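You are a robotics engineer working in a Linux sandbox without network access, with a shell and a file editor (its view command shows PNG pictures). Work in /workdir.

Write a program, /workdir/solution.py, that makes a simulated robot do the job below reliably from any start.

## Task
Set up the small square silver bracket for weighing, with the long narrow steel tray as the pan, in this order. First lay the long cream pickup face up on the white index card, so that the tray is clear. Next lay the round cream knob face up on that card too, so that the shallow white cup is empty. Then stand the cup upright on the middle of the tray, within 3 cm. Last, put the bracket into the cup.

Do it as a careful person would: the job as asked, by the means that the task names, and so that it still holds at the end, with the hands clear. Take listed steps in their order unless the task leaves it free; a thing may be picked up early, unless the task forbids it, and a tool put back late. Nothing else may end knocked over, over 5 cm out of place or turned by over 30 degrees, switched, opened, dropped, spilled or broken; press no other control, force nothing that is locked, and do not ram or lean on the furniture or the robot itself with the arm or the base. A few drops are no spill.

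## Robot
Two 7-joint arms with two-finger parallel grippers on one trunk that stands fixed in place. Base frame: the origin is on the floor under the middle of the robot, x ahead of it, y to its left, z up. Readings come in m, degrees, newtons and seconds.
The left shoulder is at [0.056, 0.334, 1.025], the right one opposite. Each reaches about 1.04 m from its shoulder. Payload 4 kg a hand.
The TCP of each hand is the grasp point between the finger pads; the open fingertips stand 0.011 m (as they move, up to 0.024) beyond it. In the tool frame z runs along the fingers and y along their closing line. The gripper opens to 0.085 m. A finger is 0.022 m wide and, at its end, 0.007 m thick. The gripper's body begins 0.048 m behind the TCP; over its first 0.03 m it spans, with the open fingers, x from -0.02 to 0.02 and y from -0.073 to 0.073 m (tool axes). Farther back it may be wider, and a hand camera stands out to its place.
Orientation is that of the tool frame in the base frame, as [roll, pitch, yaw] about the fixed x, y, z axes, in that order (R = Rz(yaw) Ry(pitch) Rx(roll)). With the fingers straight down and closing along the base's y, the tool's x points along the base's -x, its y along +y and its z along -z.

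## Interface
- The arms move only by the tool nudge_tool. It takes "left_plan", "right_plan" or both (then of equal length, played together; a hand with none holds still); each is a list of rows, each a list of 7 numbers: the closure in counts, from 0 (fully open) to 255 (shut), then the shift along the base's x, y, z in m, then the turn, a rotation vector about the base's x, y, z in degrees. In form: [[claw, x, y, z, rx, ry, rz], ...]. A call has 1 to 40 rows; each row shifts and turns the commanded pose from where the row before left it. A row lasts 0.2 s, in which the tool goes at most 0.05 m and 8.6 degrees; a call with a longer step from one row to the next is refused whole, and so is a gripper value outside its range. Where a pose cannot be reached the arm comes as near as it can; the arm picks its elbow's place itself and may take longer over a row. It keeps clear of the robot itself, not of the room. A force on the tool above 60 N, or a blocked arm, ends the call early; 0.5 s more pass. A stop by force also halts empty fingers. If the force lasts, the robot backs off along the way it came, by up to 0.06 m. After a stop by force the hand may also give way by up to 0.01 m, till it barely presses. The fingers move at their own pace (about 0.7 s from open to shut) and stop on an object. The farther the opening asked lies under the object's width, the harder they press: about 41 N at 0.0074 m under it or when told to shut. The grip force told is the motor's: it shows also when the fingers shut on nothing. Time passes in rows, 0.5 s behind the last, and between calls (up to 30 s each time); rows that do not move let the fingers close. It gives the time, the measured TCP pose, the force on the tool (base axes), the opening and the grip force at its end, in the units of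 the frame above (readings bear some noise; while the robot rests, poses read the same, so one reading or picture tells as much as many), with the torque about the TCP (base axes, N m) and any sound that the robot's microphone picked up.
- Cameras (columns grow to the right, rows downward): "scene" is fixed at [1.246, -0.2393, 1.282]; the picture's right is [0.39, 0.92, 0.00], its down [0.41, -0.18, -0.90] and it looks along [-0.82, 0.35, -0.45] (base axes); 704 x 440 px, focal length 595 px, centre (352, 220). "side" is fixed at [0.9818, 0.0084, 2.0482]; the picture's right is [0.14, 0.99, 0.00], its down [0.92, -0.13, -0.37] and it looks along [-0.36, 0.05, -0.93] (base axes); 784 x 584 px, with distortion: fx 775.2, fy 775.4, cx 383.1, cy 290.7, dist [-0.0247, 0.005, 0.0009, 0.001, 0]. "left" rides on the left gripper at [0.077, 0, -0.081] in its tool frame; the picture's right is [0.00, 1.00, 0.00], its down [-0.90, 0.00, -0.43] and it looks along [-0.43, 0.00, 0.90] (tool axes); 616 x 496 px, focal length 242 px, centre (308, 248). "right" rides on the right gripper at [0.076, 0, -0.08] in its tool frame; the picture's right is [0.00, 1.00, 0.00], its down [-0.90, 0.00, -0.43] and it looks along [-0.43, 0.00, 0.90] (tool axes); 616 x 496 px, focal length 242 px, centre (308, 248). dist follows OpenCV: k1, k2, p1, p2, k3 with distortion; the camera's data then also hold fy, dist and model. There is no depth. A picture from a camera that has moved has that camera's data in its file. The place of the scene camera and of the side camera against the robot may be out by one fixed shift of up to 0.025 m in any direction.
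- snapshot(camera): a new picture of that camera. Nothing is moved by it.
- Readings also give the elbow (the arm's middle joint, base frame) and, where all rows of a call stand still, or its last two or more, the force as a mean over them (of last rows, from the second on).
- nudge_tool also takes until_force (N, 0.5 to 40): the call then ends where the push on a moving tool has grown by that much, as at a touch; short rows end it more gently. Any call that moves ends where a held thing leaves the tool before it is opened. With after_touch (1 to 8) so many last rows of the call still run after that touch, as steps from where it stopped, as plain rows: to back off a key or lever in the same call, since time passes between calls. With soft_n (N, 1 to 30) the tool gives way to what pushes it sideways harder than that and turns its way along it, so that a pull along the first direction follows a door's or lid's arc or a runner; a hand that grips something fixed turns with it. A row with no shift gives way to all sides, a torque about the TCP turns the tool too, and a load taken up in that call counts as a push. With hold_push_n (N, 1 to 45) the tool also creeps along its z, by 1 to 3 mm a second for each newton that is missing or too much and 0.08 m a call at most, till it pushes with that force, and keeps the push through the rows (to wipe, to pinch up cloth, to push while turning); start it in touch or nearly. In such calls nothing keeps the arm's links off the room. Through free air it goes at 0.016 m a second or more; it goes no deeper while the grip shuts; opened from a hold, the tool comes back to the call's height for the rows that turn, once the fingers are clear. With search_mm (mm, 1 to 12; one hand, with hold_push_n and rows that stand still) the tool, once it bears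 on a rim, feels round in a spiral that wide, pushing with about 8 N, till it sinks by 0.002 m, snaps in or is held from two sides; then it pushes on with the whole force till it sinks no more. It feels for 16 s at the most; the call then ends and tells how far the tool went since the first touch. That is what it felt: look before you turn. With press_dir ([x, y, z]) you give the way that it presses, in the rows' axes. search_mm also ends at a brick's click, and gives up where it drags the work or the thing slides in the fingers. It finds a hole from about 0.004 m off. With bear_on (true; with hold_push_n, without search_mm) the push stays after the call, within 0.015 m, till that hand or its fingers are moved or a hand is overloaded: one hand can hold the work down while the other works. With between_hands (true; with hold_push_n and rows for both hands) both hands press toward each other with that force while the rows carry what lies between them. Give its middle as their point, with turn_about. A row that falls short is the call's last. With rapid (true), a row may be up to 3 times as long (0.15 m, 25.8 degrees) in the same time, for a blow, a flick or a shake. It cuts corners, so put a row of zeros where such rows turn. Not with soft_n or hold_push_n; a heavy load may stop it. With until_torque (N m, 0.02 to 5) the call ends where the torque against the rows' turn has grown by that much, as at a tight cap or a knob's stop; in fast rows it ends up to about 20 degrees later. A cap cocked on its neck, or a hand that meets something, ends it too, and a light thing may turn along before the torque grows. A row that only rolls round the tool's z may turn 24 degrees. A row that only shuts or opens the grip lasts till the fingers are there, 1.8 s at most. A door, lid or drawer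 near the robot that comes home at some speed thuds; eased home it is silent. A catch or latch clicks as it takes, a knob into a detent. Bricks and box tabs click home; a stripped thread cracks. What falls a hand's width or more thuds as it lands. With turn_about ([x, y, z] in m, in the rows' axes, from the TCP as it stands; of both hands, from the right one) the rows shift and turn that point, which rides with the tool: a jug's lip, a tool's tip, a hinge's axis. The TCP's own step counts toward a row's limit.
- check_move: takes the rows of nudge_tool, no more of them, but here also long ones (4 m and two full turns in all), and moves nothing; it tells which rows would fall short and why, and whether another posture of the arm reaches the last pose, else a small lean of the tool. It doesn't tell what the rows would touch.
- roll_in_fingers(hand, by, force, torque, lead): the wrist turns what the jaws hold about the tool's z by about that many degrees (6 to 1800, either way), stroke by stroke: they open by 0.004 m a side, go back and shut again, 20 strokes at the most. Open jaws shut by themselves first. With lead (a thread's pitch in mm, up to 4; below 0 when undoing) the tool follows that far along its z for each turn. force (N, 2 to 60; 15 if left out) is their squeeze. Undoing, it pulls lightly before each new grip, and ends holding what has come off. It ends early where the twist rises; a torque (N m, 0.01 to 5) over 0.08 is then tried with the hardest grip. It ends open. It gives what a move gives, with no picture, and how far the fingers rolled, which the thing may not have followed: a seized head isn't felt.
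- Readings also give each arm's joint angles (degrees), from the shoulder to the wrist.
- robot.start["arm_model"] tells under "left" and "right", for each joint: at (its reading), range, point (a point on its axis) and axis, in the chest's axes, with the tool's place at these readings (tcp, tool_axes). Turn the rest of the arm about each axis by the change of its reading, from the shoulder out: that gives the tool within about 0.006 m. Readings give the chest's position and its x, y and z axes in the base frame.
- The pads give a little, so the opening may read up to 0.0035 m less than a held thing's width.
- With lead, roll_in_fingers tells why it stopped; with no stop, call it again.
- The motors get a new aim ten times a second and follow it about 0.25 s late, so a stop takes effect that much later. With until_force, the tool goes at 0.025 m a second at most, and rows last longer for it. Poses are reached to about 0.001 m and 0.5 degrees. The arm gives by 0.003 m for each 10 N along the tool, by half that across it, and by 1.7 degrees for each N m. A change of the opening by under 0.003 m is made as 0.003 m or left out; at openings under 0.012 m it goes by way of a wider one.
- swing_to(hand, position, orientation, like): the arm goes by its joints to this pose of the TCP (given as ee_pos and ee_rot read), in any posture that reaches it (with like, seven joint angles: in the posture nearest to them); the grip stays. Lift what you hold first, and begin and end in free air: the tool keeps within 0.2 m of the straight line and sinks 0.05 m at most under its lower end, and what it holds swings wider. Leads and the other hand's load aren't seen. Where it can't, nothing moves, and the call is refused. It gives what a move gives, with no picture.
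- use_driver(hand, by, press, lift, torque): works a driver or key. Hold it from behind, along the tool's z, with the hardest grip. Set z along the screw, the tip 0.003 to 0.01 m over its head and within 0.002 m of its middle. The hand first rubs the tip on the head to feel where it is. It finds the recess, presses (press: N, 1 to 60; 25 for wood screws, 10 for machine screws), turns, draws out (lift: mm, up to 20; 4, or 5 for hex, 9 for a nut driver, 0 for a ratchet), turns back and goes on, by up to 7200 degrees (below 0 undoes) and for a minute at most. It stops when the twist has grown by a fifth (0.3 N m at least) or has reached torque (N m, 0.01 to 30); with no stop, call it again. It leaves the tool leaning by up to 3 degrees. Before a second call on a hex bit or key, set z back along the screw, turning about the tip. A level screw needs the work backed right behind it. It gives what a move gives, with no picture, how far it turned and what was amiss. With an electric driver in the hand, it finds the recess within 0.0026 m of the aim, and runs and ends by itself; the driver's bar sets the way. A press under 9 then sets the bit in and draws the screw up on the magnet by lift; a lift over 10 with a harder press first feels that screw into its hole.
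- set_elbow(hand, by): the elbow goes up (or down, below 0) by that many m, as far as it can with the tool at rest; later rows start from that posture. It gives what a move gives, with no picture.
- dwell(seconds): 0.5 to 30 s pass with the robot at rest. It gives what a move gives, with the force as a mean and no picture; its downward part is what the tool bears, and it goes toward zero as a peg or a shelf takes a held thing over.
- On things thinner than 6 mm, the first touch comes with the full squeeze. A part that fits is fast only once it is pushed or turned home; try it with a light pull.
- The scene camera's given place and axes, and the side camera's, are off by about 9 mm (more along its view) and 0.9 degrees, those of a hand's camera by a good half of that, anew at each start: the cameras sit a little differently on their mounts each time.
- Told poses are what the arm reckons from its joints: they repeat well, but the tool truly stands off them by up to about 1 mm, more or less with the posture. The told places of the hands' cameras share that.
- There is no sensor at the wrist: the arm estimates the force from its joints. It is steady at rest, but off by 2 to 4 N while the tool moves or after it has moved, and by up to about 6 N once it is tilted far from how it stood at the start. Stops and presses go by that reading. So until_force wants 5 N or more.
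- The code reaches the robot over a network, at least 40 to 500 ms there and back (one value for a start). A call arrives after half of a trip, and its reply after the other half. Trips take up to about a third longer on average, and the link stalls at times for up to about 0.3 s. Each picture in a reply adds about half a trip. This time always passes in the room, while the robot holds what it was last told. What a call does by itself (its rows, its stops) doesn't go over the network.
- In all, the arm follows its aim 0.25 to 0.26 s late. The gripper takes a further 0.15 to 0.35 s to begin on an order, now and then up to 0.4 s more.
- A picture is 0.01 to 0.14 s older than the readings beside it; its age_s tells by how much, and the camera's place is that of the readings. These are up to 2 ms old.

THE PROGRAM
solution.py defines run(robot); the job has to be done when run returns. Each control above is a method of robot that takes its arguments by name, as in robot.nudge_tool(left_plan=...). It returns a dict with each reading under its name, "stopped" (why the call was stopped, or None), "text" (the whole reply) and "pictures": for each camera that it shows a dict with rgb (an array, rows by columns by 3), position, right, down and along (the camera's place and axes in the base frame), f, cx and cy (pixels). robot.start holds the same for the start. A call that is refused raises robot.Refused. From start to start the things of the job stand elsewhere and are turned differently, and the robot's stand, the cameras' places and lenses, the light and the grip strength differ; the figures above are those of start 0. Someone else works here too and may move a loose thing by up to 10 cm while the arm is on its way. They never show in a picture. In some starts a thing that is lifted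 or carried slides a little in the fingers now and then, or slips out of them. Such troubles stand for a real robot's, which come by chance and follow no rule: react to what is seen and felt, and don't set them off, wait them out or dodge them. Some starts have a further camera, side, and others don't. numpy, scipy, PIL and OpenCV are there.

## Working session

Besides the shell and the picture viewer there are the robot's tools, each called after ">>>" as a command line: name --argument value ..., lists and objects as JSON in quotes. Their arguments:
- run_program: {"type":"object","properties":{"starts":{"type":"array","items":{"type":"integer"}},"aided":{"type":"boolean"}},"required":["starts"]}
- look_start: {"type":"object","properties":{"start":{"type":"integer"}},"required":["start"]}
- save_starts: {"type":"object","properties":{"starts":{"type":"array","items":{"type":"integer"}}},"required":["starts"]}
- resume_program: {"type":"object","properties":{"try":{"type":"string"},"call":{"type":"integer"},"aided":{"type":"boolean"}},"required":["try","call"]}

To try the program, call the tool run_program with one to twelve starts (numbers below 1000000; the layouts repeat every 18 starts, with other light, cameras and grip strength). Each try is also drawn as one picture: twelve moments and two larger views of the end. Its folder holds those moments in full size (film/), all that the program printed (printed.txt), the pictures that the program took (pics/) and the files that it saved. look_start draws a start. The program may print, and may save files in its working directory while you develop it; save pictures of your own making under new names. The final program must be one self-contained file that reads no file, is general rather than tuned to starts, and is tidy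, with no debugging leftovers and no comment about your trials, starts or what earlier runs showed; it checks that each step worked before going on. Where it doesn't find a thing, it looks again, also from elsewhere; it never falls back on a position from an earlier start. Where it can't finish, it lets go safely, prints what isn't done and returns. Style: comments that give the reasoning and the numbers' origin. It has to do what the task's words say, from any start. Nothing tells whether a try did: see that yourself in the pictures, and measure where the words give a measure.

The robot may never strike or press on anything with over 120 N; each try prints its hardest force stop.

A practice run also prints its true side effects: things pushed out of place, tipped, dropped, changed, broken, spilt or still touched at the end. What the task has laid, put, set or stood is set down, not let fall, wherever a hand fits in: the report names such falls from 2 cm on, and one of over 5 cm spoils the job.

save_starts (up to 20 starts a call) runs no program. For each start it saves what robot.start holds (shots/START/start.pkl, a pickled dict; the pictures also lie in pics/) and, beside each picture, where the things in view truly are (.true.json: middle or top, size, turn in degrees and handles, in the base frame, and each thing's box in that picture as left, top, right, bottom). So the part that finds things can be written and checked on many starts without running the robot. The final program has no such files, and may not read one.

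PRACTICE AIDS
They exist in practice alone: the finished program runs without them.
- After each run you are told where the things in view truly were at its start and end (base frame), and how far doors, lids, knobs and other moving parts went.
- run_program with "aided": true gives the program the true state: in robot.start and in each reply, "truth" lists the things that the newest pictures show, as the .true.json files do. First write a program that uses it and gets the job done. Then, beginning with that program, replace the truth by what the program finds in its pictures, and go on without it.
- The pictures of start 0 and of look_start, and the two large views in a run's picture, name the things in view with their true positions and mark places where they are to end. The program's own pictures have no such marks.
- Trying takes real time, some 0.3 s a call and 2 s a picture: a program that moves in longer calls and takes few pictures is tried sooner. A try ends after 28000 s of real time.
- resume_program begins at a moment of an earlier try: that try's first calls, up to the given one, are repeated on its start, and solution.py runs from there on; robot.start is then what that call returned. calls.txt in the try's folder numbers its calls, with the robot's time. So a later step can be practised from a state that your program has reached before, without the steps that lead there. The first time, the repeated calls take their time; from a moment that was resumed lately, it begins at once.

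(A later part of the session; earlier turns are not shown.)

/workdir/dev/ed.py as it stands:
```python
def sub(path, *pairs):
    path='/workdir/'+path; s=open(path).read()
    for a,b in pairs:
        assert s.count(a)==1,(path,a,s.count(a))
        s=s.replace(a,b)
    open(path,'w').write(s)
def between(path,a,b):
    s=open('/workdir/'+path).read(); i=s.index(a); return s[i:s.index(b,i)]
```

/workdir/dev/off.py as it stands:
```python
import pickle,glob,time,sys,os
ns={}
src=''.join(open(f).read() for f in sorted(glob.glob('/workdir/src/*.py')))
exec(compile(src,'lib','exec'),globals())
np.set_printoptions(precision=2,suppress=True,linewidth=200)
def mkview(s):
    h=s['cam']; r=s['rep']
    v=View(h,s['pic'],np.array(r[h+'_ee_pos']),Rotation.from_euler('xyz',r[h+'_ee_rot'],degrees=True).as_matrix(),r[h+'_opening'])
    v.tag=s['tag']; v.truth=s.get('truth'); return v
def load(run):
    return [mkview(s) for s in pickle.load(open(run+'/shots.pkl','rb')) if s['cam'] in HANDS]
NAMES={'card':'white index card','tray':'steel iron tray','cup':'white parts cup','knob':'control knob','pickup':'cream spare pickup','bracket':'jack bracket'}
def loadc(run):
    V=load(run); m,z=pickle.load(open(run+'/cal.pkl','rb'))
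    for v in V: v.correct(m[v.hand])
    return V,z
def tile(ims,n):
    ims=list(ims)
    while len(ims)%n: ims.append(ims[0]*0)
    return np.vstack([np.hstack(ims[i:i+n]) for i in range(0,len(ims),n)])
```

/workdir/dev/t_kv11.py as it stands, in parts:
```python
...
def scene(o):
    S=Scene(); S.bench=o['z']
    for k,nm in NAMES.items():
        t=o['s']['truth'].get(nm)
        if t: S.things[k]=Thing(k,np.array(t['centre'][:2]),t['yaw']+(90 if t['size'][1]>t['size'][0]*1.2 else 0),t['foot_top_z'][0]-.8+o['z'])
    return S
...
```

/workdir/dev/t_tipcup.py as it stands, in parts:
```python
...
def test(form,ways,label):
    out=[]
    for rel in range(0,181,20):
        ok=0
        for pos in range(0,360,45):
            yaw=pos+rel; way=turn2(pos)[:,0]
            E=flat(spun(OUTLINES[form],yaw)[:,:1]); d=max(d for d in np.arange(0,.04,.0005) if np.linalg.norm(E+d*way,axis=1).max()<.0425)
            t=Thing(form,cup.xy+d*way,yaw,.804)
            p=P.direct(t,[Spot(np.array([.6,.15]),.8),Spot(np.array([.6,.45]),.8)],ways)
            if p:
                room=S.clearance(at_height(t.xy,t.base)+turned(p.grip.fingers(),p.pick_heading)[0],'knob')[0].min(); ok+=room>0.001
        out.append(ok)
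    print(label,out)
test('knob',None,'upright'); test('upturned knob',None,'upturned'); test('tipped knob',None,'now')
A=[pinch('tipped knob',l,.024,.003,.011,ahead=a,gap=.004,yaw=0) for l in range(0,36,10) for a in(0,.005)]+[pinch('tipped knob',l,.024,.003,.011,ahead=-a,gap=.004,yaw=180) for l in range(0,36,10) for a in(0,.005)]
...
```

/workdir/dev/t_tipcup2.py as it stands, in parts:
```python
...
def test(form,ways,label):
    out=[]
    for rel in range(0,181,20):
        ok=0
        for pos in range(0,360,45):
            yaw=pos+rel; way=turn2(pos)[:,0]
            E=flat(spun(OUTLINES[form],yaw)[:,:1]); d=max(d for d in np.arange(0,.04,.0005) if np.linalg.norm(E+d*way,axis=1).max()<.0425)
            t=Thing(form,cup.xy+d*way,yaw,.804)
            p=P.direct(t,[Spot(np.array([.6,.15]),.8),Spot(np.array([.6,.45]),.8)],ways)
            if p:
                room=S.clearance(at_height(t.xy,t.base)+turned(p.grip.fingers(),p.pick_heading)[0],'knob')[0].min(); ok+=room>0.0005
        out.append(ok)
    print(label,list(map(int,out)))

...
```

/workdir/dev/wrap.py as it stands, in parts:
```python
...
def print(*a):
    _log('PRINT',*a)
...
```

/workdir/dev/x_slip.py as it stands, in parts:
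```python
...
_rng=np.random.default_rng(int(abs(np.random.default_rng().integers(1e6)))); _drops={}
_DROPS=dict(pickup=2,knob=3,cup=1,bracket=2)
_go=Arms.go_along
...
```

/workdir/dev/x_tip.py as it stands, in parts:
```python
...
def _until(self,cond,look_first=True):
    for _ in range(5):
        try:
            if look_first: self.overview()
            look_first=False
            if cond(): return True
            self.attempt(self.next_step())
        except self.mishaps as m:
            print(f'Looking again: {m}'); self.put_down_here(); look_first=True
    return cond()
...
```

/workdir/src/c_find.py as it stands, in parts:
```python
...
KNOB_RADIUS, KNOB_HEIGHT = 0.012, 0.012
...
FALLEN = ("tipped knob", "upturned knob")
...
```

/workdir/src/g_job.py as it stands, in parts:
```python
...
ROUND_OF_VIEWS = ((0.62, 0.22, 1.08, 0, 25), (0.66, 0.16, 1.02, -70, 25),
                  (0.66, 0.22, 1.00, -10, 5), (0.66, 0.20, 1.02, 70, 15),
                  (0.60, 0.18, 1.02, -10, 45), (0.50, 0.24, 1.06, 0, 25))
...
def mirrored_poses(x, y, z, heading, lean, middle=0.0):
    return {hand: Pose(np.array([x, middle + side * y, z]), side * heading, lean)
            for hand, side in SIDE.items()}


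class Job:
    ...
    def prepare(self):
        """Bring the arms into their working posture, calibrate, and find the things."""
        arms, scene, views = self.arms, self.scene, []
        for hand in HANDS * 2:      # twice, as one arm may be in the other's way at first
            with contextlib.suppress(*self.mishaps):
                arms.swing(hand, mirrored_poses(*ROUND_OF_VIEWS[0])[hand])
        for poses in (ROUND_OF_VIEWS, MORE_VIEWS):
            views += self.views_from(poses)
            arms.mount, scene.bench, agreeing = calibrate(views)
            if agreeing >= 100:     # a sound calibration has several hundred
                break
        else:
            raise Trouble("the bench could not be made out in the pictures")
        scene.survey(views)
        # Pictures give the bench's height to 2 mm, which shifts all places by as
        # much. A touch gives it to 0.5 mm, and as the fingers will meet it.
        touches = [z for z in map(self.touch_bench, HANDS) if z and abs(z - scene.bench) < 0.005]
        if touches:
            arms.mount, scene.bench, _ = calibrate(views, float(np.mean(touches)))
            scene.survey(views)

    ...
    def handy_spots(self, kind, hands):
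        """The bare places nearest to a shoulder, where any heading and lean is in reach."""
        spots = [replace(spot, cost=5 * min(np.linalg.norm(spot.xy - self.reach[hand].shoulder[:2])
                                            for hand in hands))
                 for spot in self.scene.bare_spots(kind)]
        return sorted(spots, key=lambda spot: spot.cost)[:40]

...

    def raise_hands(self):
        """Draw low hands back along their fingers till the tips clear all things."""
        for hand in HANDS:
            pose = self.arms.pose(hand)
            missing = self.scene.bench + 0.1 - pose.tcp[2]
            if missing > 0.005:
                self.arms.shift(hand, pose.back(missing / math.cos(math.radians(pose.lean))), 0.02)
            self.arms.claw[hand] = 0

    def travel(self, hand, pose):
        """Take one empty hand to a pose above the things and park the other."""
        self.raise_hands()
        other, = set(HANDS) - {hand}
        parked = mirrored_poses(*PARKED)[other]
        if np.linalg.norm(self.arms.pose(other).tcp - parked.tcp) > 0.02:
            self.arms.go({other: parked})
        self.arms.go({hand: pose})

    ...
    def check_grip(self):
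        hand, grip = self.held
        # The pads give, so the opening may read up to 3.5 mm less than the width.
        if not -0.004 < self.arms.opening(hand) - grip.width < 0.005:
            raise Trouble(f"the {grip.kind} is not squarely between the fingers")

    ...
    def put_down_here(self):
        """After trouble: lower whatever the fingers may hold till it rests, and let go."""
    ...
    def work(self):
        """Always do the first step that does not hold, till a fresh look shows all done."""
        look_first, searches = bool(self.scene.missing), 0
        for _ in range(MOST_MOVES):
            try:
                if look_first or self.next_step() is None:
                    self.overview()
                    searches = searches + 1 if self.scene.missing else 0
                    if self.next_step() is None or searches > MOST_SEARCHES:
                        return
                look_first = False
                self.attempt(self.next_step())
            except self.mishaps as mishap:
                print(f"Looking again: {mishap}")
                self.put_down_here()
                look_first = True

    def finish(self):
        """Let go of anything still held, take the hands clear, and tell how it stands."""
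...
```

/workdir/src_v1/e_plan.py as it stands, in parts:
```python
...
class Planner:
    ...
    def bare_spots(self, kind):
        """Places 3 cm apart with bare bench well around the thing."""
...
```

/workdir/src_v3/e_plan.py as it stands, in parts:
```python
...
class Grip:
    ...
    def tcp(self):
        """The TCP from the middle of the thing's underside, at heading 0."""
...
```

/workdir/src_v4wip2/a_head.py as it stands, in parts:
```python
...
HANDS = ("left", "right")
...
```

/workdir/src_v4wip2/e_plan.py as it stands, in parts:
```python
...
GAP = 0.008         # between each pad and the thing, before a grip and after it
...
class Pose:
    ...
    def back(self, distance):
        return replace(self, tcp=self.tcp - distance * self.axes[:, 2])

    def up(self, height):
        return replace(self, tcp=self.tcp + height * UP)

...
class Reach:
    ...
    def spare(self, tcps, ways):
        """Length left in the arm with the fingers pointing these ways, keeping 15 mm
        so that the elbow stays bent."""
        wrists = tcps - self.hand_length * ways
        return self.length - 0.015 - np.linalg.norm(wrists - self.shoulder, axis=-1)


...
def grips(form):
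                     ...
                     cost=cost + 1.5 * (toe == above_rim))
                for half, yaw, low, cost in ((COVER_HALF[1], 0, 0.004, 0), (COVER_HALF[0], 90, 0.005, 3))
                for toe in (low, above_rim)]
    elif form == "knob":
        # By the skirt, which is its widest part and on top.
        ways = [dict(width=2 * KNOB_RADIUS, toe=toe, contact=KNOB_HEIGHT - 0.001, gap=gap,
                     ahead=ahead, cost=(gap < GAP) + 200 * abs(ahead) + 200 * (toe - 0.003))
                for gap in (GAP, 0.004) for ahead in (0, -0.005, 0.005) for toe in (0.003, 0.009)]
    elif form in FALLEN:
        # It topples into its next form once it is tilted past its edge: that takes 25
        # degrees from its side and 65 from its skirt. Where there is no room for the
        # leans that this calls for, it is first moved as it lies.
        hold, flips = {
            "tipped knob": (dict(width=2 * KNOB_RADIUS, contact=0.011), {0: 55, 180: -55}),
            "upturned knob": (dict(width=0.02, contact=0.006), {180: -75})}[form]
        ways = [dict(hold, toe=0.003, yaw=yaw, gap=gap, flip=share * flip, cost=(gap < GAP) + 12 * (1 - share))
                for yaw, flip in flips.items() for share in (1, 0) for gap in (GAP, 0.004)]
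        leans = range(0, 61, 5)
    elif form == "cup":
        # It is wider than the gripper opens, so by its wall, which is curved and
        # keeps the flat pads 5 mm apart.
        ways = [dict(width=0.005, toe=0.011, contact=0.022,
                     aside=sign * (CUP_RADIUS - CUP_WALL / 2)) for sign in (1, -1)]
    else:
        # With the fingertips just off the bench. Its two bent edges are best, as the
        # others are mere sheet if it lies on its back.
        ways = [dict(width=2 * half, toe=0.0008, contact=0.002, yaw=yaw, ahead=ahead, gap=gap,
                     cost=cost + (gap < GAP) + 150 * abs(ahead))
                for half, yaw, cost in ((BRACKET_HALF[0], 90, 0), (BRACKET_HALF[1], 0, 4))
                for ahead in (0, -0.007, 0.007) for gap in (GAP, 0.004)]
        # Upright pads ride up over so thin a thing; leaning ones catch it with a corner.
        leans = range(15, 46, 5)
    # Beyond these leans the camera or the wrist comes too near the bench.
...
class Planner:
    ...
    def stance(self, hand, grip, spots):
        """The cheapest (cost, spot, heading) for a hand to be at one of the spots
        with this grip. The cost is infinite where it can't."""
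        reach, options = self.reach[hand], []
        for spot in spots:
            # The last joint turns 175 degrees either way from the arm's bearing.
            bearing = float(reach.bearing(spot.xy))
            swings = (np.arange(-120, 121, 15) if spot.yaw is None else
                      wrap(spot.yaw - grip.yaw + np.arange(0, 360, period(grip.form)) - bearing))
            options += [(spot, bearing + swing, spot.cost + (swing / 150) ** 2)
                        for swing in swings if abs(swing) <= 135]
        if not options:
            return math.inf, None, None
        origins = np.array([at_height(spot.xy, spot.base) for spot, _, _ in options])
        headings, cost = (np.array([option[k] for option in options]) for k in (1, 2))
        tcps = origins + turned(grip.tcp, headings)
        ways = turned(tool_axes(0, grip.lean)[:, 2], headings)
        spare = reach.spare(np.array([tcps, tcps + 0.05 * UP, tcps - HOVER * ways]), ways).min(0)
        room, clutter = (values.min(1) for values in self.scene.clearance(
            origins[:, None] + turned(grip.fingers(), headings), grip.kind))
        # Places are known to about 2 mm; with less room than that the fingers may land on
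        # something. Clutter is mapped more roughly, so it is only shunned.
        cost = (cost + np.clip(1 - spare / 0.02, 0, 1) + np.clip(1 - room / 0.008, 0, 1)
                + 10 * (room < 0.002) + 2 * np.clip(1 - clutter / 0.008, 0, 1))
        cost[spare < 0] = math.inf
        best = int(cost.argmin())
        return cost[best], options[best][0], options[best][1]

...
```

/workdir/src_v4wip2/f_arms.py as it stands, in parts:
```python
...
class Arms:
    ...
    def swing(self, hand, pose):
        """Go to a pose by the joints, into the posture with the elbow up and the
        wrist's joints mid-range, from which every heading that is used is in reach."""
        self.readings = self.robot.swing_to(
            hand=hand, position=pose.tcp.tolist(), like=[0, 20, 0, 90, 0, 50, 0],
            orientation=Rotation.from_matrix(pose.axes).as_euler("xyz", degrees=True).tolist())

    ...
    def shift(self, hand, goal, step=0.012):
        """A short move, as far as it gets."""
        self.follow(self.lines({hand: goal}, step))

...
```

```bash
cd /workdir && python3 - <<'EOF'
exec(open('/workdir/dev/ed.py').read())
sub('src/e_plan.py',
('''        """Length left in the arm with the fingers pointing these ways, keeping 15 mm
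        so that the elbow stays bent."""
        wrists = tcps - self.hand_length * ways
        return self.length - 0.015 - np.linalg.norm(wrists - self.shoulder, axis=-1)
''','''        """How much farther the arm could stretch or fold, with the fingers pointing
        these ways. It keeps 15 mm, so that the elbow stays bent, and at the elbow's
        stop the wrist is still 0.25 m from the shoulder."""
        span = np.linalg.norm(tcps - self.hand_length * ways - self.shoulder, axis=-1)
        return np.minimum(self.length - 0.015 - span, span - 0.25)
'''),
(between('src/e_plan.py','''    elif form in FALLEN:''','''    elif form == "cup":'''),
'''    elif form in FALLEN:
        # It topples into its next form once it is tilted past its edge: that takes 25
        # degrees from its side and 65 from its skirt. Where there is no room for the
        # leans that this calls for, it is first moved as it lies, if need be by its faces.
        if form == "tipped knob":
            holds = [(2 * KNOB_RADIUS, 0, 55), (2 * KNOB_RADIUS, 180, -55),
                     (2 * KNOB_RADIUS, 0, 0), (2 * KNOB_RADIUS, 180, 0),
                     (0.014, 90, 0), (0.014, 270, 0)]
        else:
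            holds = [(0.02, 180, -75), (0.02, 180, 0)]
        ways = [dict(width=width, toe=toe, contact=0.011, yaw=yaw, flip=flip, ahead=ahead, gap=gap,
                     cost=12 * (flip == 0) + (gap < GAP))
                for width, yaw, flip in holds
                for toe, gap, ahead in ([(0.003, GAP, 0), (0.003, 0.004, 0)] if flip else
                                        [(0.007, 0.004, ahead) for ahead in (0, -0.005, 0.005)])]
        leans = range(0, 61, 5)
'''))
sub('src/g_job.py',
('''        arms, scene, views = self.arms, self.scene, []
        for hand in HANDS * 2:      # twice, as one arm may be in the other's way at first
            with contextlib.suppress(*self.mishaps):
                arms.swing(hand, mirrored_poses(*ROUND_OF_VIEWS[0])[hand])
''','''        arms, scene, views = self.arms, self.scene, []
        self.take_posture()
'''),
('''        """The bare places nearest to a shoulder, where any heading and lean is in reach."""
        spots = [replace(spot, cost=5 * min(np.linalg.norm(spot.xy - self.reach[hand].shoulder[:2])
                                            for hand in hands))
                 for spot in self.scene.bare_spots(kind)]
''','''        """The bare places about 0.6 m from a shoulder, where any lean is in reach."""
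        shoulders = np.array([self.reach[hand].shoulder[:2] for hand in hands])
        spots = [replace(spot, cost=5 * abs(np.linalg.norm(spot.xy - shoulders, axis=1) - 0.6).min())
                 for spot in self.scene.bare_spots(kind)]
'''),
(between('src/g_job.py','    def raise_hands(self):','    def travel('),'''    def raise_hands(self, height=0.1):
        """Lift low hands to a height over the bench at which their tips clear all things."""
        for hand in HANDS:
            pose = self.arms.pose(hand)
            missing = self.scene.bench + height - pose.tcp[2]
            if missing > 0.005:
                # Drawing back a little keeps a stretched arm within its reach.
                self.arms.shift(hand, pose.back(0.02).up(missing), 0.02)
            self.arms.claw[hand] = 0

    def take_posture(self):
        """Bring the arms into their working posture, from which wide turns at a steep
        lean can lead them astray. A swing may dip by 5 cm, so they go up first."""
        self.raise_hands(0.16)
        for hand in HANDS * 2:      # twice, as one arm may be in the other's way at first
            with contextlib.suppress(*self.mishaps):
                self.arms.swing(hand, mirrored_poses(*ROUND_OF_VIEWS[0])[hand])

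'''),
('''                self.put_down_here()
                look_first = True
''','''                self.put_down_here()
                self.take_posture()
                look_first = True
'''))
sub('dev/x_tip.py',("self.put_down_here(); look_first=True","self.put_down_here(); self.take_posture(); look_first=True"))
EOF
python3 - <<'EOF'
s=open('/workdir/dev/t_tipcup.py').read()
s=s[:s.index("test('knob'")].replace('print(label,out)','print(label,list(map(int,out)))').replace('ok+=room>0.001','ok+=room>0.0005').replace('<.0425)','<.0425)-SL')+'''
for SL in (0,.004,.008):
    t0=time.time(); test('tipped knob',None,f'slack {SL}'); print((time.time()-t0)/80)
'''
open('/workdir/dev/t_tipcup2.py','w').write(s)
EOF
python3 dev/t_tipcup2.py | tail -6; python3 dev/t_plan2.py | tail -22 | cut -c1-200
```

```text
slack 0 [0, 0, 0, 0, 0, 0, 0, 0, 0, 0]
0.012838971614837647
slack 0.004 [0, 0, 0, 0, 2, 2, 0, 0, 0, 0]
0.012726712226867675
slack 0.008 [1, 0, 2, 2, 2, 2, 2, 0, 0, 3]
0.012411940097808837
5 pi l l25 t9 y0 c5.2 | kn l l25 t3 y0 c2.5 | cu l l0 t11 y0 c0.0 | br r l20 t1 y90 c1.8
6 pi r l20 t9 y0 c3.6 | kn l l20 t3 y0 c2.4 | cu l l0 t11 y0 c0.0 | br r l15 t1 y90 c1.6
7 pi r l15 t4 y0 c1.6 | kn l l15 t3 y0 c1.4 | cu l l0 t11 y0 c0.0 | br r l20 t1 y90 c2.2
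8 pi r l20 t5 y90 c4.0 | kn l l25 t3 y0 c2.5 | cu l l10 t11 y0 c0.3 | br r l45 t1 y90 c6.1
9 pi r l5 t9 y0 c2.6 | kn l l25 t3 y0 c3.4 | cu l l5 t11 y0 c0.1 | br r l15 t1 y90 c1.0
10 pi r l15 t4 y0 c1.3 | kn l l15 t3 y0 c1.6 | cu l l0 t11 y0 c0.0 | br l l20 t1 y90 c1.4
11 pi r l0 t4 y0 c0.8 | kn l l20 t3 y0 c2.4 | cu l l0 t11 y0 c0.0 | br r l25 t1 y90 c4.1
12 pi r l15 t4 y0 c1.8 | kn r l15 t3 y0 c1.2 | cu l l0 t11 y0 c0.1 | br r l15 t1 y90 c1.1
13 pi r l10 t9 y0 c2.7 | kn l l5 t3 y0 c0.8 | cu l l0 t11 y0 c0.0 | br l l15 t1 y90 c1.2
14 pi r l15 t4 y0 c1.8 | kn l l20 t3 y0 c2.4 | cu l l5 t11 y0 c0.1 | br r l20 t1 y90 c1.4
15 pi r l20 t5 y90 c4.1 | kn l l15 t3 y0 c1.4 | cu l l0 t11 y0 c0.0 | br l l15 t1 y90 c1.0
16 pi r l0 t9 y0 c2.4 | kn l l5 t3 y0 c0.7 | cu l l0 t11 y0 c0.0 | br l l15 t1 y90 c1.1
17 pi l l20 t5 y90 c4.8 | kn l l25 t3 y0 c2.2 | cu l l0 t11 y0 c0.0 | br r l20 t1 y90 c3.7
0.7353482220240386 0.30950161550466904
8 ['tray', 'pickup'] pi r l35 t5 y90 c6.4 | kn l l25 t3 y0 c2.5 | cu l l25 t11 y0 c1.6 | br r l45 t1 y90 c17.1
8 ['card'] pi r l20 t5 y90 c6.3 | kn> l l25 t3 y0 c2.0 4s | kn r l25 t3 y0 c3.8 | cu l l10 t11 y0 c0.3 | br r l45 t1 y90 c6.1
8 ['cup', 'knob'] pi r l20 t5 y90 c4.0 | kn l l25 t3 y0 c2.5 | cu l l20 t11 y0 c1.4 | br r l45 t1 y90 c6.1
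8 ['bracket'] pi r l20 t5 y90 c4.0 | kn l l25 t3 y0 c2.5 | cu l l10 t11 y0 c0.3 | bracket:NONE
17 ['tray', 'pickup'] pi l l20 t5 y90 c4.8 | kn l l25 t3 y0 c2.2 | cu l l15 t11 y0 c0.6 | br r l35 t1 y90 c5.7
17 ['card'] pi l l35 t5 y90 c8.2 | kn> l l15 t3 y0 c1.0 3s | kn r l20 t3 y0 c3.1 | cu l l0 t11 y0 c0.0 | br r l20 t1 y90 c3.7
17 ['cup', 'knob'] pi l l20 t5 y90 c4.8 | kn l l25 t3 y0 c2.2 | cu l l15 t11 y0 c0.6 | br r l20 t1 y90 c3.7
17 ['bracket'] pi l l20 t5 y90 c4.8 | kn l l25 t3 y0 c2.2 | cu l l0 t11 y0 c0.0 | br r l20 t1 y90 c2.4
```

```bash
cd /workdir && python3 - <<'EOF'
exec(open('/workdir/dev/ed.py').read())
sub('src/e_plan.py',
('''                + 10 * (room < 0.002) + 2 * np.clip(1 - clutter / 0.008, 0, 1))''','''                + 12 * (room < 0.002) + 12 * (room < 0) + 2 * np.clip(1 - clutter / 0.008, 0, 1))'''))
EOF
python3 dev/t_tipcup2.py | tail -6; sed -i 's/_DROPS=dict(pickup=2,knob=3,cup=1,bracket=2)/_DROPS=dict(pickup=2,knob=2,cup=1,bracket=1)/' dev/x_slip.py; echo "MOST_MOVES=30" >> dev/x_slip.py; python3 dev/build.py dev x_slip
```

```text
slack 0 [1, 0, 0, 0, 2, 0, 0, 0, 0, 3]
0.053102117776870725
slack 0.004 [1, 0, 0, 2, 8, 8, 0, 0, 0, 0]
0.047752395272254944
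slack 0.008 [8, 2, 8, 8, 8, 8, 8, 0, 0, 8]
0.03224134743213654
```

>>> run_program --starts '[4001,4003,4004,4005,4006,4008]' --aided true

```text
start 4001: the program ran to its end; ended at 403 s after 207 calls; force stops 0; side effects: spare pickup tipped; picture: runs/038_start4001/film.png
truly, at the start (base frame, m): cream spare pickup middle [0.697, 0.094, 0.811], turned -73.0 degrees; white index card middle [0.705, -0.14, 0.8], turned -90.0 degrees; control knob middle [0.725, 0.38, 0.81], turned -90.0 degrees; white parts cup middle [0.725, 0.38, 0.815], turned -90.0 degrees; steel iron tray top [0.705, 0.13, 0.804], turned -90.0 degrees; jack bracket middle [0.739, -0.244, 0.802], turned -35.0 degrees; steel iron tray middle [0.705, 0.13, 0.806], turned -90.0 degrees
truly, at the end (base frame, m): cream spare pickup middle [0.693, -0.084, 0.81], turned -75.0 degrees; white index card middle [0.707, -0.145, 0.8], turned -89.0 degrees; control knob middle [0.725, 0.38, 0.81], turned -90.0 degrees; white parts cup middle [0.725, 0.38, 0.815], turned -90.0 degrees; steel iron tray top [0.705, 0.13, 0.804], turned -90.0 degrees; jack bracket middle [0.739, -0.244, 0.802], turned -35.0 degrees
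truly, parts that move: ink pad lid turns from 0 (shut) to 115 (open) degrees: -0 at the start, -0 to -0 on the way, -0 at the end; third tuning peg turns from 0 (shut) to 360 (open) degrees: 0 at the start, 0 to 0 on the way, 0 at the end; second tuning peg turns from 0 (shut) to 360 (open) degrees: 0 at the start, 0 to 0 on the way, 0 at the end; first tuning peg turns from 0 (shut) to 360 (open) degrees: 0 at the start, 0 to 0 on the way, 0 at the end; third string post turns from 0 (shut) to 360 (open) degrees: 0 at the start, 0 to 0 on the way, 0 at the end; second string post turns from 0 (shut) to 360 (open) degrees: 0 at the start, 0 to 0 on the way, 0 at the end; first string post turns from 0 (shut) to 360 (open) degrees: 0 at the start, 0 to 0 on the way, 0 at the end; fifth string post turns from 0 (shut) to 360 (open) degrees: -0 at the start, -0 to -0 on the way, -0 at the end

start 4003: the program ran to its end; ended at 786 s after 394 calls; force stops 0; side effects: none; picture: runs/038_start4003/film.png
truly, at the start (base frame, m): cream spare pickup middle [0.655, 0.084, 0.811], turned 93.0 degrees; white index card middle [0.655, -0.19, 0.8], turned -90.0 degrees; control knob middle [0.675, 0.33, 0.81], turned -90.0 degrees; white parts cup middle [0.675, 0.33, 0.815], turned -90.0 degrees; steel iron tray top [0.655, 0.08, 0.804], turned -90.0 degrees; jack bracket middle [0.802, -0.131, 0.802], turned 77.0 degrees
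truly, at the end (base frame, m): cream spare pickup middle [0.668, -0.177, 0.808], turned 89.0 degrees; white index card middle [0.655, -0.19, 0.8], turned -90.0 degrees; control knob middle [0.635, -0.152, 0.806], turned 170.0 degrees; white parts cup middle [0.653, 0.079, 0.827], turned -96.0 degrees; steel iron tray top [0.655, 0.08, 0.804], turned -90.0 degrees; jack bracket middle [0.653, 0.079, 0.818], turned 125.0 degrees
truly, parts that move: third tuning peg turns from 0 (shut) to 360 (open) degrees: 0 at the start, 0 to 0 on the way, 0 at the end; third string post turns from 0 (shut) to 360 (open) degrees: 0 at the start, 0 to 0 on the way, 0 at the end; second tuning peg turns from 0 (shut) to 360 (open) degrees: 0 at the start, 0 to 0 on the way, 0 at the end; second string post turns from 0 (shut) to 360 (open) degrees: 0 at the start, 0 to 0 on the way, 0 at the end; first tuning peg turns from 0 (shut) to 360 (open) degrees: 0 at the start, 0 to 0 on the way, 0 at the end; first string post turns from 0 (shut) to 360 (open) degrees: 0 at the start, 0 to 0 on the way, 0 at the end; fourth string post turns from 0 (shut) to 360 (open) degrees: -0 at the start, -0 to -0 on the way, -0 at the end; fifth string post turns from 0 (shut) to 360 (open) degrees: -0 at the start, -0 to -0 on the way, -0 at the end

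start 4004: the program ran to its end; ended at 671 s after 341 calls; force stops 0; side effects: knob tipped; picture: runs/038_start4004/film.png
truly, at the start (base frame, m): cream spare pickup middle [0.755, 0.0, 0.811], turned -90.0 degrees; white index card middle [0.755, -0.19, 0.8], turned -90.0 degrees; control knob middle [0.775, 0.33, 0.81], turned -90.0 degrees; white parts cup middle [0.775, 0.33, 0.815], turned -90.0 degrees; steel iron tray top [0.755, 0.08, 0.804], turned -90.0 degrees; jack bracket middle [0.858, 0.135, 0.802], turned -42.0 degrees; steel iron tray middle [0.755, 0.08, 0.806], turned -90.0 degrees
truly, at the end (base frame, m): cream spare pickup middle [0.771, -0.198, 0.808], turned -90.0 degrees; white index card middle [0.755, -0.19, 0.8], turned -90.0 degrees; control knob middle [0.746, -0.126, 0.806], turned 120.0 degrees; white parts cup middle [0.775, 0.33, 0.815], turned -90.0 degrees; steel iron tray top [0.755, 0.085, 0.804], turned -90.0 degrees; jack bracket middle [0.858, 0.135, 0.802], turned -42.0 degrees
truly, parts that move: third tuning peg turns from 0 (shut) to 360 (open) degrees: 0 at the start, 0 to 0 on the way, 0 at the end; first tuning peg turns from 0 (shut) to 360 (open) degrees: 0 at the start, 0 to 0 on the way, 0 at the end; second tuning peg turns from 0 (shut) to 360 (open) degrees: 0 at the start, 0 to 0 on the way, 0 at the end; third string post turns from 0 (shut) to 360 (open) degrees: 0 at the start, 0 to 0 on the way, 0 at the end; second string post turns from 0 (shut) to 360 (open) degrees: 0 at the start, 0 to 0 on the way, 0 at the end; first string post turns from 0 (shut) to 360 (open) degrees: 0 at the start, 0 to 0 on the way, 0 at the end; ink pad lid turns from 0 (shut) to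 115 (open) degrees: -0 at the start, -0 to -0 on the way, -0 at the end

start 4005: the program ran to its end; ended at 1251 s after 589 calls; force stops 0; side effects: none; picture: runs/038_start4005/film.png
truly, at the start (base frame, m): cream spare pickup middle [0.702, -0.056, 0.811], turned -115.0 degrees; white index card middle [0.705, -0.24, 0.8], turned -90.0 degrees; control knob middle [0.725, 0.28, 0.81], turned -90.0 degrees; white parts cup middle [0.725, 0.28, 0.815], turned -90.0 degrees; steel iron tray top [0.705, 0.03, 0.804], turned -90.0 degrees; jack bracket middle [0.789, -0.335, 0.802], turned -93.0 degrees; steel iron tray middle [0.705, 0.03, 0.806], turned -90.0 degrees
truly, at the end (base frame, m): cream spare pickup middle [0.719, -0.233, 0.808], turned -91.0 degrees; white index card middle [0.708, -0.241, 0.8], turned -90.0 degrees; control knob middle [0.689, -0.265, 0.806], turned -86.0 degrees; white parts cup middle [0.707, 0.04, 0.827], turned -79.0 degrees; steel iron tray top [0.705, 0.03, 0.804], turned -90.0 degrees; jack bracket middle [0.74, -0.135, 0.81], turned -105.0 degrees
truly, parts that move: third tuning peg turns from 0 (shut) to 360 (open) degrees: 0 at the start, 0 to 0 on the way, 0 at the end; second tuning peg turns from 0 (shut) to 360 (open) degrees: 0 at the start, 0 to 0 on the way, 0 at the end; first tuning peg turns from 0 (shut) to 360 (open) degrees: 0 at the start, 0 to 0 on the way, 0 at the end; ink pad lid turns from 0 (shut) to 115 (open) degrees: -0 at the start, -0 to -0 on the way, -0 at the end; third string post turns from 0 (shut) to 360 (open) degrees: 0 at the start, 0 to 0 on the way, 0 at the end; second string post turns from 0 (shut) to 360 (open) degrees: 0 at the start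, 0 to 0 on the way, 0 at the end; first string post turns from 0 (shut) to 360 (open) degrees: 0 at the start, 0 to 0 on the way, 0 at the end; fourth string post turns from 0 (shut) to 360 (open) degrees: -0 at the start, -0 to -0 on the way, -0 at the end

start 4006: the program ran to its end; ended at 726 s after 367 calls; force stops 0; side effects: none; picture: runs/038_start4006/film.png
truly, at the start (base frame, m): cream spare pickup middle [0.658, 0.064, 0.811], turned 61.0 degrees; white index card middle [0.655, -0.19, 0.8], turned -90.0 degrees; control knob middle [0.675, 0.33, 0.81], turned -90.0 degrees; white parts cup middle [0.675, 0.33, 0.815], turned -90.0 degrees; steel iron tray top [0.655, 0.08, 0.804], turned -90.0 degrees; jack bracket middle [0.779, 0.132, 0.802], turned 34.0 degrees; steel iron tray middle [0.655, 0.08, 0.806], turned -90.0 degrees; nine volt battery middle [0.755, -0.172, 0.808], turned -90.0 degrees
truly, at the end (base frame, m): cream spare pickup middle [0.669, -0.182, 0.808], turned 90.0 degrees; white index card middle [0.655, -0.191, 0.8], turned -90.0 degrees; control knob middle [0.635, -0.152, 0.806], turned 16.0 degrees; white parts cup middle [0.656, 0.089, 0.827], turned -94.0 degrees; steel iron tray top [0.655, 0.08, 0.804], turned -90.0 degrees; jack bracket middle [0.656, 0.093, 0.818], turned 68.0 degrees
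truly, parts that move: third tuning peg turns from 0 (shut) to 360 (open) degrees: 0 at the start, 0 to 0 on the way, 0 at the end; third string post turns from 0 (shut) to 360 (open) degrees: 0 at the start, 0 to 0 on the way, 0 at the end; second tuning peg turns from 0 (shut) to 360 (open) degrees: 0 at the start, 0 to 0 on the way, 0 at the end; second string post turns from 0 (shut) to 360 (open) degrees: 0 at the start, 0 to 0 on the way, 0 at the end; first tuning peg turns from 0 (shut) to 360 (open) degrees: 0 at the start, 0 to 0 on the way, 0 at the end; first string post turns from 0 (shut) to 360 (open) degrees: 0 at the start, 0 to 0 on the way, 0 at the end; fourth string post turns from 0 (shut) to 360 (open) degrees: -0 at the start, -0 to -0 on the way, -0 at the end; fifth string post turns from 0 (shut) to 360 (open) degrees: -0 at the start, -0 to -0 on the way, -0 at the end

start 4008: the program ran to its end; ended at 973 s after 577 calls; force stops 0; side effects: none; picture: runs/038_start4008/film.png
truly, at the start (base frame, m): cream spare pickup middle [0.602, -0.129, 0.811], turned 118.0 degrees; white index card middle [0.605, -0.34, 0.8], turned -90.0 degrees; control knob middle [0.625, 0.18, 0.81], turned -90.0 degrees; white parts cup middle [0.625, 0.18, 0.815], turned -90.0 degrees; steel iron tray top [0.605, -0.07, 0.804], turned -90.0 degrees; jack bracket middle [0.693, -0.178, 0.802], turned 53.0 degrees; steel iron tray middle [0.605, -0.07, 0.806], turned -90.0 degrees; nine volt battery middle [0.705, -0.322, 0.808], turned -90.0 degrees; third tuning peg middle [0.898, 0.217, 0.833], turned to 0.0 degrees (shut 0.0, open 360.0)
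truly, at the end (base frame, m): cream spare pickup middle [0.617, -0.317, 0.808], turned -63.0 degrees; white index card middle [0.605, -0.34, 0.8], turned -90.0 degrees; control knob middle [0.588, -0.365, 0.806], turned -77.0 degrees; white parts cup middle [0.606, -0.073, 0.827], turned -110.0 degrees; steel iron tray top [0.605, -0.07, 0.804], turned -90.0 degrees; jack bracket middle [0.605, -0.073, 0.818], turned 115.0 degrees; nine volt battery middle [0.705, -0.322, 0.808], turned -90.0 degrees
truly, parts that move: third tuning peg turns from 0 (shut) to 360 (open) degrees: 0 at the start, 0 to 0 on the way, 0 at the end; second tuning peg turns from 0 (shut) to 360 (open) degrees: 0 at the start, 0 to 0 on the way, 0 at the end; first tuning peg turns from 0 (shut) to 360 (open) degrees: 0 at the start, 0 to 0 on the way, 0 at the end; third string post turns from 0 (shut) to 360 (open) degrees: 0 at the start, 0 to 0 on the way, 0 at the end; second string post turns from 0 (shut) to 360 (open) degrees: 0 at the start, 0 to 0 on the way, 0 at the end; first string post turns from 0 (shut) to 360 (open) degrees: 0 at the start, 0 to 0 on the way, 0 at the end; sixth string post turns from 0 (shut) to 360 (open) degrees: -0 at the start, -0 to -0 on the way, -0 at the end; fifth string post turns from 0 (shut) to 360 (open) degrees: -0 at the start, -0 to -0 on the way, -0 at the end
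```

```bash
cd /workdir && cat > dev/pr.sh <<'EOF'
#!/bin/bash
for d in /workdir/runs/$1*; do echo == ${d##*/}; grep -E "PRINT[^(]|PRINT\((aside|slide)|TEXT|Error" $d/log.txt | grep -v "dev drop" | sed 's/; the commanded.*//; s/  */ /g; s/ b0\.8[0-9]*//; s/array//; s/PRINT //; s/^\[ *[0-9.]* /[/; s/seen[0-9.]* //; s/Looking again/LA/; s/squarely between the fingers/held/; s/on their way down to the//; s/where it was set down//' | cut -c1-110 | head -${2:-24}; done
EOF
chmod +x dev/pr.sh; dev/pr.sh 038 28
```

```text
== 038_start4001
[c45] DROP pickup row 15/19 h24 -> [0.691, -0.072, 0.814] tilt 9
[c79] DROP pickup row 3/11 h23 -> [0.693, -0.084, 0.81] tilt 97
[c143] LA: the pickup has not been found
[c207] Not done: lay the pickup face up on the card; lay the knob face up on the card; stand the cup on the mi
== 038_start4003
[c39] LA: the pickup is not held
[c73] DROP pickup row 7/16 h25 -> [0.659, -0.03, 0.811] tilt 0
[c104] DROP pickup row 9/15 h25 -> [0.663, -0.098, 0.817] tilt 13
[c133] LA: the pickup is not held
[c164] LA: the pickup is not held
[c214] DROP knob row 11/35 h34 -> [0.683, 0.268, 0.81] tilt 76
[c246] PRINT(aside) knob
[c246] right left tipped knob lean 0 flip 55 h -81 15 [0.639 0.489] 0.3
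[c256] DROP knob row 8/24 h49 -> [0.678, 0.267, 0.806] tilt 0
[c300] DROP cup row 5/20 h26 -> [0.675, 0.327, 0.815] tilt 0
[c347] DROP bracket row 11/19 h41 -> [0.733, -0.035, 0.802] tilt 0
[c394] All four steps are done.
== 038_start4004
[c44] DROP pickup row 5/18 h24 -> [0.758, 0.001, 0.811] tilt 0
[c75] DROP pickup row 4/18 h25 -> [0.759, -0.001, 0.811] tilt 0
[c122] DROP knob row 22/36 h20 -> [0.756, 0.067, 0.81] tilt 0
[c153] DROP knob row 14/20 h21 -> [0.746, -0.126, 0.806] tilt 179
[c193] PRINT(aside) knob
[c193] right right tipped knob lean 15 flip 0 h 4 1 [ 0.729 -0.321] 38.9
[c198] LA: the knob is not held
[c268] PRINT(aside) knob
[c268] LA: the knob has not been found
[c341] Not done: lay the knob face up on the card; stand the cup on the middle of the tray; put the bracket in
== 038_start4005
[c44] DROP pickup row 3/16 h25 -> [0.702, -0.055, 0.811] tilt 0
[c75] DROP pickup row 12/16 h24 -> [0.711, -0.168, 0.814] tilt 9
[c125] DROP knob row 31/35 h24 -> [0.686, -0.174, 0.806] tilt 179
[c163] PRINT(aside) knob
[c163] right left upturned knob lean 55 flip -75 h -54 -84 [0.699 0.399] 8.1
[c174] DROP knob row 24/36 h46 -> [0.687, 0.17, 0.814] tilt 76
[c216] PRINT(aside) knob
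[c216] right left tipped knob lean 0 flip 55 h -7 -47 [ 0.699 -0.351] 25.2
[c257] DROP cup row 17/19 h27 -> [0.707, 0.04, 0.827] tilt 0
[c288] DROP bracket row 16/26 h25 -> [0.739, -0.142, 0.808] tilt 32
[c308] PRINT(slide) [ 0.7848 -0.1436]
[c329] PRINT(slide) [ 0.7846 -0.1357]
[c350] PRINT(slide) [ 0.7848 -0.1353]
[c371] PRINT(slide) [ 0.785 -0.1352]
[c394] PRINT(slide) [ 0.7847 -0.1354]
[c460] LA: the bracket has not been found
[c524] LA: the bracket has not been found
[c589] Not done: put the bracket into the cup
== 038_start4006
[c44] DROP pickup row 14/20 h25 -> [0.665, -0.08, 0.819] tilt 11
[c75] DROP pickup row 11/12 h14 -> [0.665, -0.167, 0.808] tilt 0
[c121] DROP knob row 11/36 h39 -> [0.695, 0.268, 0.81] tilt 76
[c163] PRINT(aside) knob
[c163] right left tipped knob lean 35 flip 0 h -39 16 [0.639 0.489] 16.9
[c167] LA: the fingers met something  knob
[c203] PRINT(aside) knob
[c203] right left tipped knob lean 10 flip 0 h 51 16 [0.639 0.489] 26.4
[c213] DROP knob row 7/21 h38 -> [0.673, 0.275, 0.806] tilt 0
[c257] DROP cup row 18/20 h26 -> [0.656, 0.088, 0.827] tilt 0
[c289] DROP bracket row 4/14 h26 -> [0.78, 0.132, 0.802] tilt 0
[c316] LA: the bracket is not held
[c367] All four steps are done.
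== 038_start4008
[c44] DROP pickup row 8/36 h25 -> [0.606, -0.141, 0.811] tilt 0
[c75] DROP pickup row 30/34 h11 -> [0.617, -0.317, 0.808] tilt 0
[c106] DROP knob row 5/38 h39 -> [0.64, 0.156, 0.814] tilt 76
[c149] PRINT(aside) knob
[c149] right left tipped knob lean 0 flip 55 h -57 15 [0.639 0.489] 25.1
[c153] LA: the fingers met something  knob
[c191] PRINT(aside) knob
[c191] right left tipped knob lean 0 flip 55 h -57 15 [0.639 0.489] 28.1
[c195] LA: the fingers met something  knob
[c233] PRINT(aside) knob
[c233] right left tipped knob lean 10 flip 0 h -57 15 [0.639 0.489] 30.1
[c243] DROP knob row 8/26 h38 -> [0.629, 0.166, 0.81] tilt 0
[c268] LA: the fingers met something  knob
[c292] LA: the fingers met something  knob
[c336] DROP cup row 13/19 h26 -> [0.615, 0.01, 0.824] tilt 7
[c356] LA: the cup has been moved
[c376] LA: the cup has been moved
[c396] LA: the cup has been moved
[c416] LA: the cup has been moved
[c439] LA: the cup has been moved
[c459] LA: the cup has been moved
[c496] LA: the bracket has been moved
[c527] DROP bracket row 11/19 h48 -> [0.675, -0.172, 0.802] tilt 0
[c574] All four steps are done.
```

```bash
cd /workdir && ls runs | sed 's/_.*//' | uniq -c | tr '\n' ' ' | sed 's/  */ /g'; echo; for r in 017 018 019 020 021 022 023 024 025 026 028; do for d in runs/${r}_*; do f=$d/log.txt; [ -f $f ] || f=$d/printed.txt; grep -q "dev drop\|TIPPED" $f && continue; echo -n "${d##*/}:"; grep -o "the [a-z]* is not squarely" $f | awk '{printf " %s",$2}'; echo; done; done | awk -F: '{n++; if($2!="") print} END{print n" runs"}'; python3 dev/crop.py 2>&1 | head -3; sed -n 1,12p dev/crop.py
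```

```text
 1 003 1 004 1 005 6 006 2 007 1 008 1 009 2 010 1 011 6 012 12 013 1 014 1 015 1 016 12 020 1 021 1 022 1 023 1 024 1 025 1 026 8 027 12 028 2 029 1 030 1 031 1 032 1 033 1 034 1 035 3 036 4 037 6 038 
022_start21: bracket bracket bracket bracket
023_start21: bracket bracket
028_start4001: bracket bracket bracket bracket bracket
33 runs
Traceback (most recent call last):
  File "/workdir/dev/crop.py", line 11, in <module>
    cv2.imwrite('/workdir/pics/show.png',tile(ims,int(sys.argv[1])))
# crop.py kind:run#idx ... -> rectified crops with the true outline
exec(open('/workdir/dev/off.py').read())
ims=[]; C={}
for a in sys.argv[2:]:
    k,rest=a.split(':'); run,i=rest.split('#'); run='/workdir/runs/'+run.replace('s','_start',1)
    if run not in C: C.clear(); C[run]=loadc(run)
    V,z=C[run]; v=V[int(i)]; T=v.truth[NAMES[k]]
    half={'tray':0.19,'card':0.09,'cup':0.07,'pickup':0.06}.get(k,0.04)
    g=Grid(T['centre'][:2],half,half/150); im,val=v.from_above(g,T['foot_top_z'][1],v.rgb)
    im=(im*(0.4+0.6*val[...,None])).astype(np.uint8)[:301,:301,::-1][::-1,::-1].copy(); cv2.putText(im,a,(3,14),0,0.5,(0,0,255),1); ims.append(im)
cv2.imwrite('/workdir/pics/show.png',tile(ims,int(sys.argv[1])))grep: runs/017_*/printed.txt: No such file or directory
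grep: runs/017_*/printed.txt: No such file or directory
grep: runs/018_*/printed.txt: No such file or directory
grep: runs/018_*/printed.txt: No such file or directory
grep: runs/019_*/printed.txt: No such file or directory
grep: runs/019_*/printed.txt: No such file or directory
```

```bash
cd /workdir && grep -E "PRINT\(knob|PRINT right" runs/038_start4004/log.txt | sed 's/  */ /g' | cut -c1-150 | tail -12; echo; awk '/DROP bracket/{p=1} p' runs/038_start4005/log.txt | grep -E "bracket|feel|slide" | sed 's/  */ /g; s/ b0\.8[0-9]*//' | cut -c1-150 | head -24; echo;  awk '/DROP cup/{p=1} p' runs/038_start4008/log.txt | grep -E " cup " | sed 's/  */ /g' | cut -c1-150 | head -8
```

```text
[146.2 c62] PRINT(knob)#21/3 knob [0.7747 0.3301] 0 b0.8045 sc0.77 seen1.00 | err [-0.3 0.1] dz0.5 yaw0 tilt0
[207.5 c93] PRINT(knob)#31/3 knob [0.7743 0.3302] 0 b0.8045 sc0.80 seen1.00 | err [-0.7 0.2] dz0.5 yaw0 tilt0
[311.2 c140] PRINT(knob)#45/3 knob [0.7559 0.0669] 0 b0.8045 sc0.81 seen1.00 | err [-0.1 -0.1] dz0.5 yaw0 tilt0
[408.4 c189] PRINT(knob)#63/3 tipped knob [ 0.7762 -0.0715] 10 b0.8045 sc0.36 seen1.00 | err [30.2 54.5] dz4.5 yaw0 tilt179
[415.4 c193] PRINT(knob)#65/2 tipped knob [ 0.7789 -0.0701] 364 b0.8045 sc0.44 seen0.83 | err [32.9 55.9] dz4.5 yaw0 tilt179
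[415.4 c193] PRINT right right tipped knob lean 15 flip 0 h 4 1 [ 0.729 -0.321] 38.9
[501.3 c235] PRINT(knob)#79/2 tipped knob [ 0.7354 -0.0661] 172 b0.8045 sc0.44 seen0.86 | err [-10.6 59.9] dz4.5 yaw0 tilt179
[511.9 c241] PRINT(knob)#82/3 tipped knob [ 0.735 -0.0653] 173 b0.8045 sc0.33 seen1.00 | err [-11. 60.7] dz4.5 yaw0 tilt179
[611.8 c301] PRINT(knob)#114/2 tipped knob [ 0.7358 -0.0658] 169 b0.8045 sc0.44 seen0.86 | err [-10.2 60.2] dz4.5 yaw0 tilt179
[621.5 c307] PRINT(knob)#117/3 tipped knob [ 0.7269 -0.1335] 185 b0.8005 sc0.38 seen0.80 | err [-19.1 -7.5] dz0.5 yaw0 tilt179
[631.2 c313] PRINT(knob)#120/3 upturned knob [ 0.7467 -0.1257] 0 b0.8005 sc0.61 seen0.93 | err [0.7 0.3] dz0.5 yaw0 tilt179

[636.4 c288] PRINT DROP bracket row 16/26 h25 -> [0.739, -0.142, 0.808] tilt 32
[652.1 c299] find#97/4 bracket None
[668.4 c302] find#98/1 bracket [ 0.7396 -0.1437] 13 sc0.62 seen1.00 | err [ 0.6 -1.7] dz0.5 yaw-88 tilt32
[677.8 c308] PRINT(slide) [ 0.7848 -0.1436]
[691.3 c312] feel True above goal 12.1 [2.6, -3.0, 0.8]
[694.5 c313] TRUE MOVE jack bracket [0.739, -0.142, 0.81] -80.0 -> [0.746, -0.136, 0.808] -99.0 tilt 38
[704.2 c320] find#105/4 bracket None
[719.9 c323] find#106/1 bracket [ 0.7486 -0.1357] 79 sc0.65 seen1.00 | err [2.6 0.3] dz0.5 yaw-2 tilt38
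[727.6 c329] PRINT(slide) [ 0.7846 -0.1357]
[741.2 c333] TRUE MOVE jack bracket [0.746, -0.136, 0.808] -99.0 -> [0.743, -0.136, 0.808] -105.0 tilt 43
[741.2 c333] feel True above goal 4.3 [0.6, -2.0, 2.2]
[751.6 c341] find#113/4 bracket None
[767.2 c344] find#114/1 bracket [ 0.7451 -0.1354] 75 sc0.66 seen1.00 | err [2.1 0.6] dz0.5 yaw0 tilt43
[775.7 c350] PRINT(slide) [ 0.7848 -0.1353]
[790.4 c354] feel True above goal 4.5 [0.8, -1.7, 1.8]
[801.5 c362] find#121/4 bracket None
[818.2 c365] find#122/1 bracket [ 0.7444 -0.1353] 75 sc0.56 seen1.00 | err [2.4 0.7] dz0.5 yaw0 tilt47
[826.6 c371] PRINT(slide) [ 0.785 -0.1352]
[841.8 c375] feel True above goal 4.4 [0.0, -2.6, 2.6]
[853.7 c383] find#129/4 bracket None
[870.8 c386] find#130/1 bracket None
[874.4 c388] find#131/1 bracket [ 0.7409 -0.1354] 76 sc0.55 seen1.00 | err [-0.1 -0.4] dz0.5 yaw2 tilt54
[883.7 c394] PRINT(slide) [ 0.7847 -0.1354]
[897.5 c398] feel True above goal 4.5 [-0.2, -2.4, 0.0]

[605.2 c336] PRINT DROP cup row 13/19 h26 -> [0.615, 0.01, 0.824] tilt 7
[617.7 c347] find#122/4 cup [0.6131 0.0108] 0 b0.8123 sc0.47 seen1.00 | err [-1.9 0.8] dz10.3 yaw0 tilt7
[634.6 c356] find#126/1 cup [0.6193 0.0108] 0 b0.8123 sc0.36 seen0.97 | err [4.3 0.8] dz10.3 yaw0 tilt7
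[634.6 c356] PRINT Looking again: the cup has been moved
[646.6 c367] find#130/4 cup [0.613 0.0107] 0 b0.8123 sc0.47 seen1.00 | err [-2. 0.7] dz10.3 yaw0 tilt7
[662.6 c376] find#134/1 cup [0.6193 0.0106] 0 b0.8123 sc0.36 seen0.95 | err [4.3 0.6] dz10.3 yaw0 tilt7
[662.6 c376] PRINT Looking again: the cup has been moved
[674.8 c387] find#138/4 cup [0.6129 0.0109] 0 b0.8123 sc0.46 seen1.00 | err [-2.1 0.9] dz10.3 yaw0 tilt7
```

```bash
cd /workdir && for d in runs/0{12,16,20,28}_*; do cat $d/log.txt $d/printed.txt 2>/dev/null | grep -o "Looking again.*" | sed 's/Looking again: the //; s/has been moved/MV/; s/is not squarely between the fingers/NH/; s/where it was set down//' | cut -c1-34 | uniq -c | awk '{$1=$1; printf "%s; ",$0}' | sed "s|^|${d##*/} |"; echo; done | grep -v '^$'; python3 dev/crop.py 6 knob:038s4004#58 knob:038s4004#61 knob:038s4004#62 knob:038s4004#63 knob:038s4004#115 knob:038s4004#118 bracket:038s4005#98 bracket:038s4005#106 bracket:038s4005#131 pickup:038s4001#28 pickup:038s4001#29 pickup:038s4001#30
```

```text
020_start19 1 pickup MV; 1 bracket is not seen where it was; 
020_start2037 1 Looking again: stopped in row 23 (; 1 bracket is not seen where it was; 
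020_start2047 1 pickup MV; 1 Looking again: stopped in row 32 (; 
020_start2056 1 bracket MV; 
020_start6 1 pickup MV; 1 Looking again: stopped in row 14 (; 
028_start4001 1 Looking again: stopped in row 20 (; 1 Looking again: stopped in row 18 (; 1 Looking again: stopped in row 9 (l; 1 bracket NH; 1 left hand fell short of its pose; 2 bracket NH; 1 left hand fell short of its pose; 1 bracket NH; 2 fingers met something on their way; 1 bracket is not seen where it was; 1 fingers met something on their way; 1 right hand fell short of its pose; 2 fingers met something on their way; 1 bracket is not seen where it was; 1 fingers met something on their way; 2 bracket is not seen where it was; 1 bracket NH; 
028_start4002 1 bracket MV; 
028_start4003 1 pickup MV; 
028_start4010 1 Looking again: stopped in row 18 (; 
028_start4011 1 pickup MV; 1 Looking again: stopped in row 15 (; 
```

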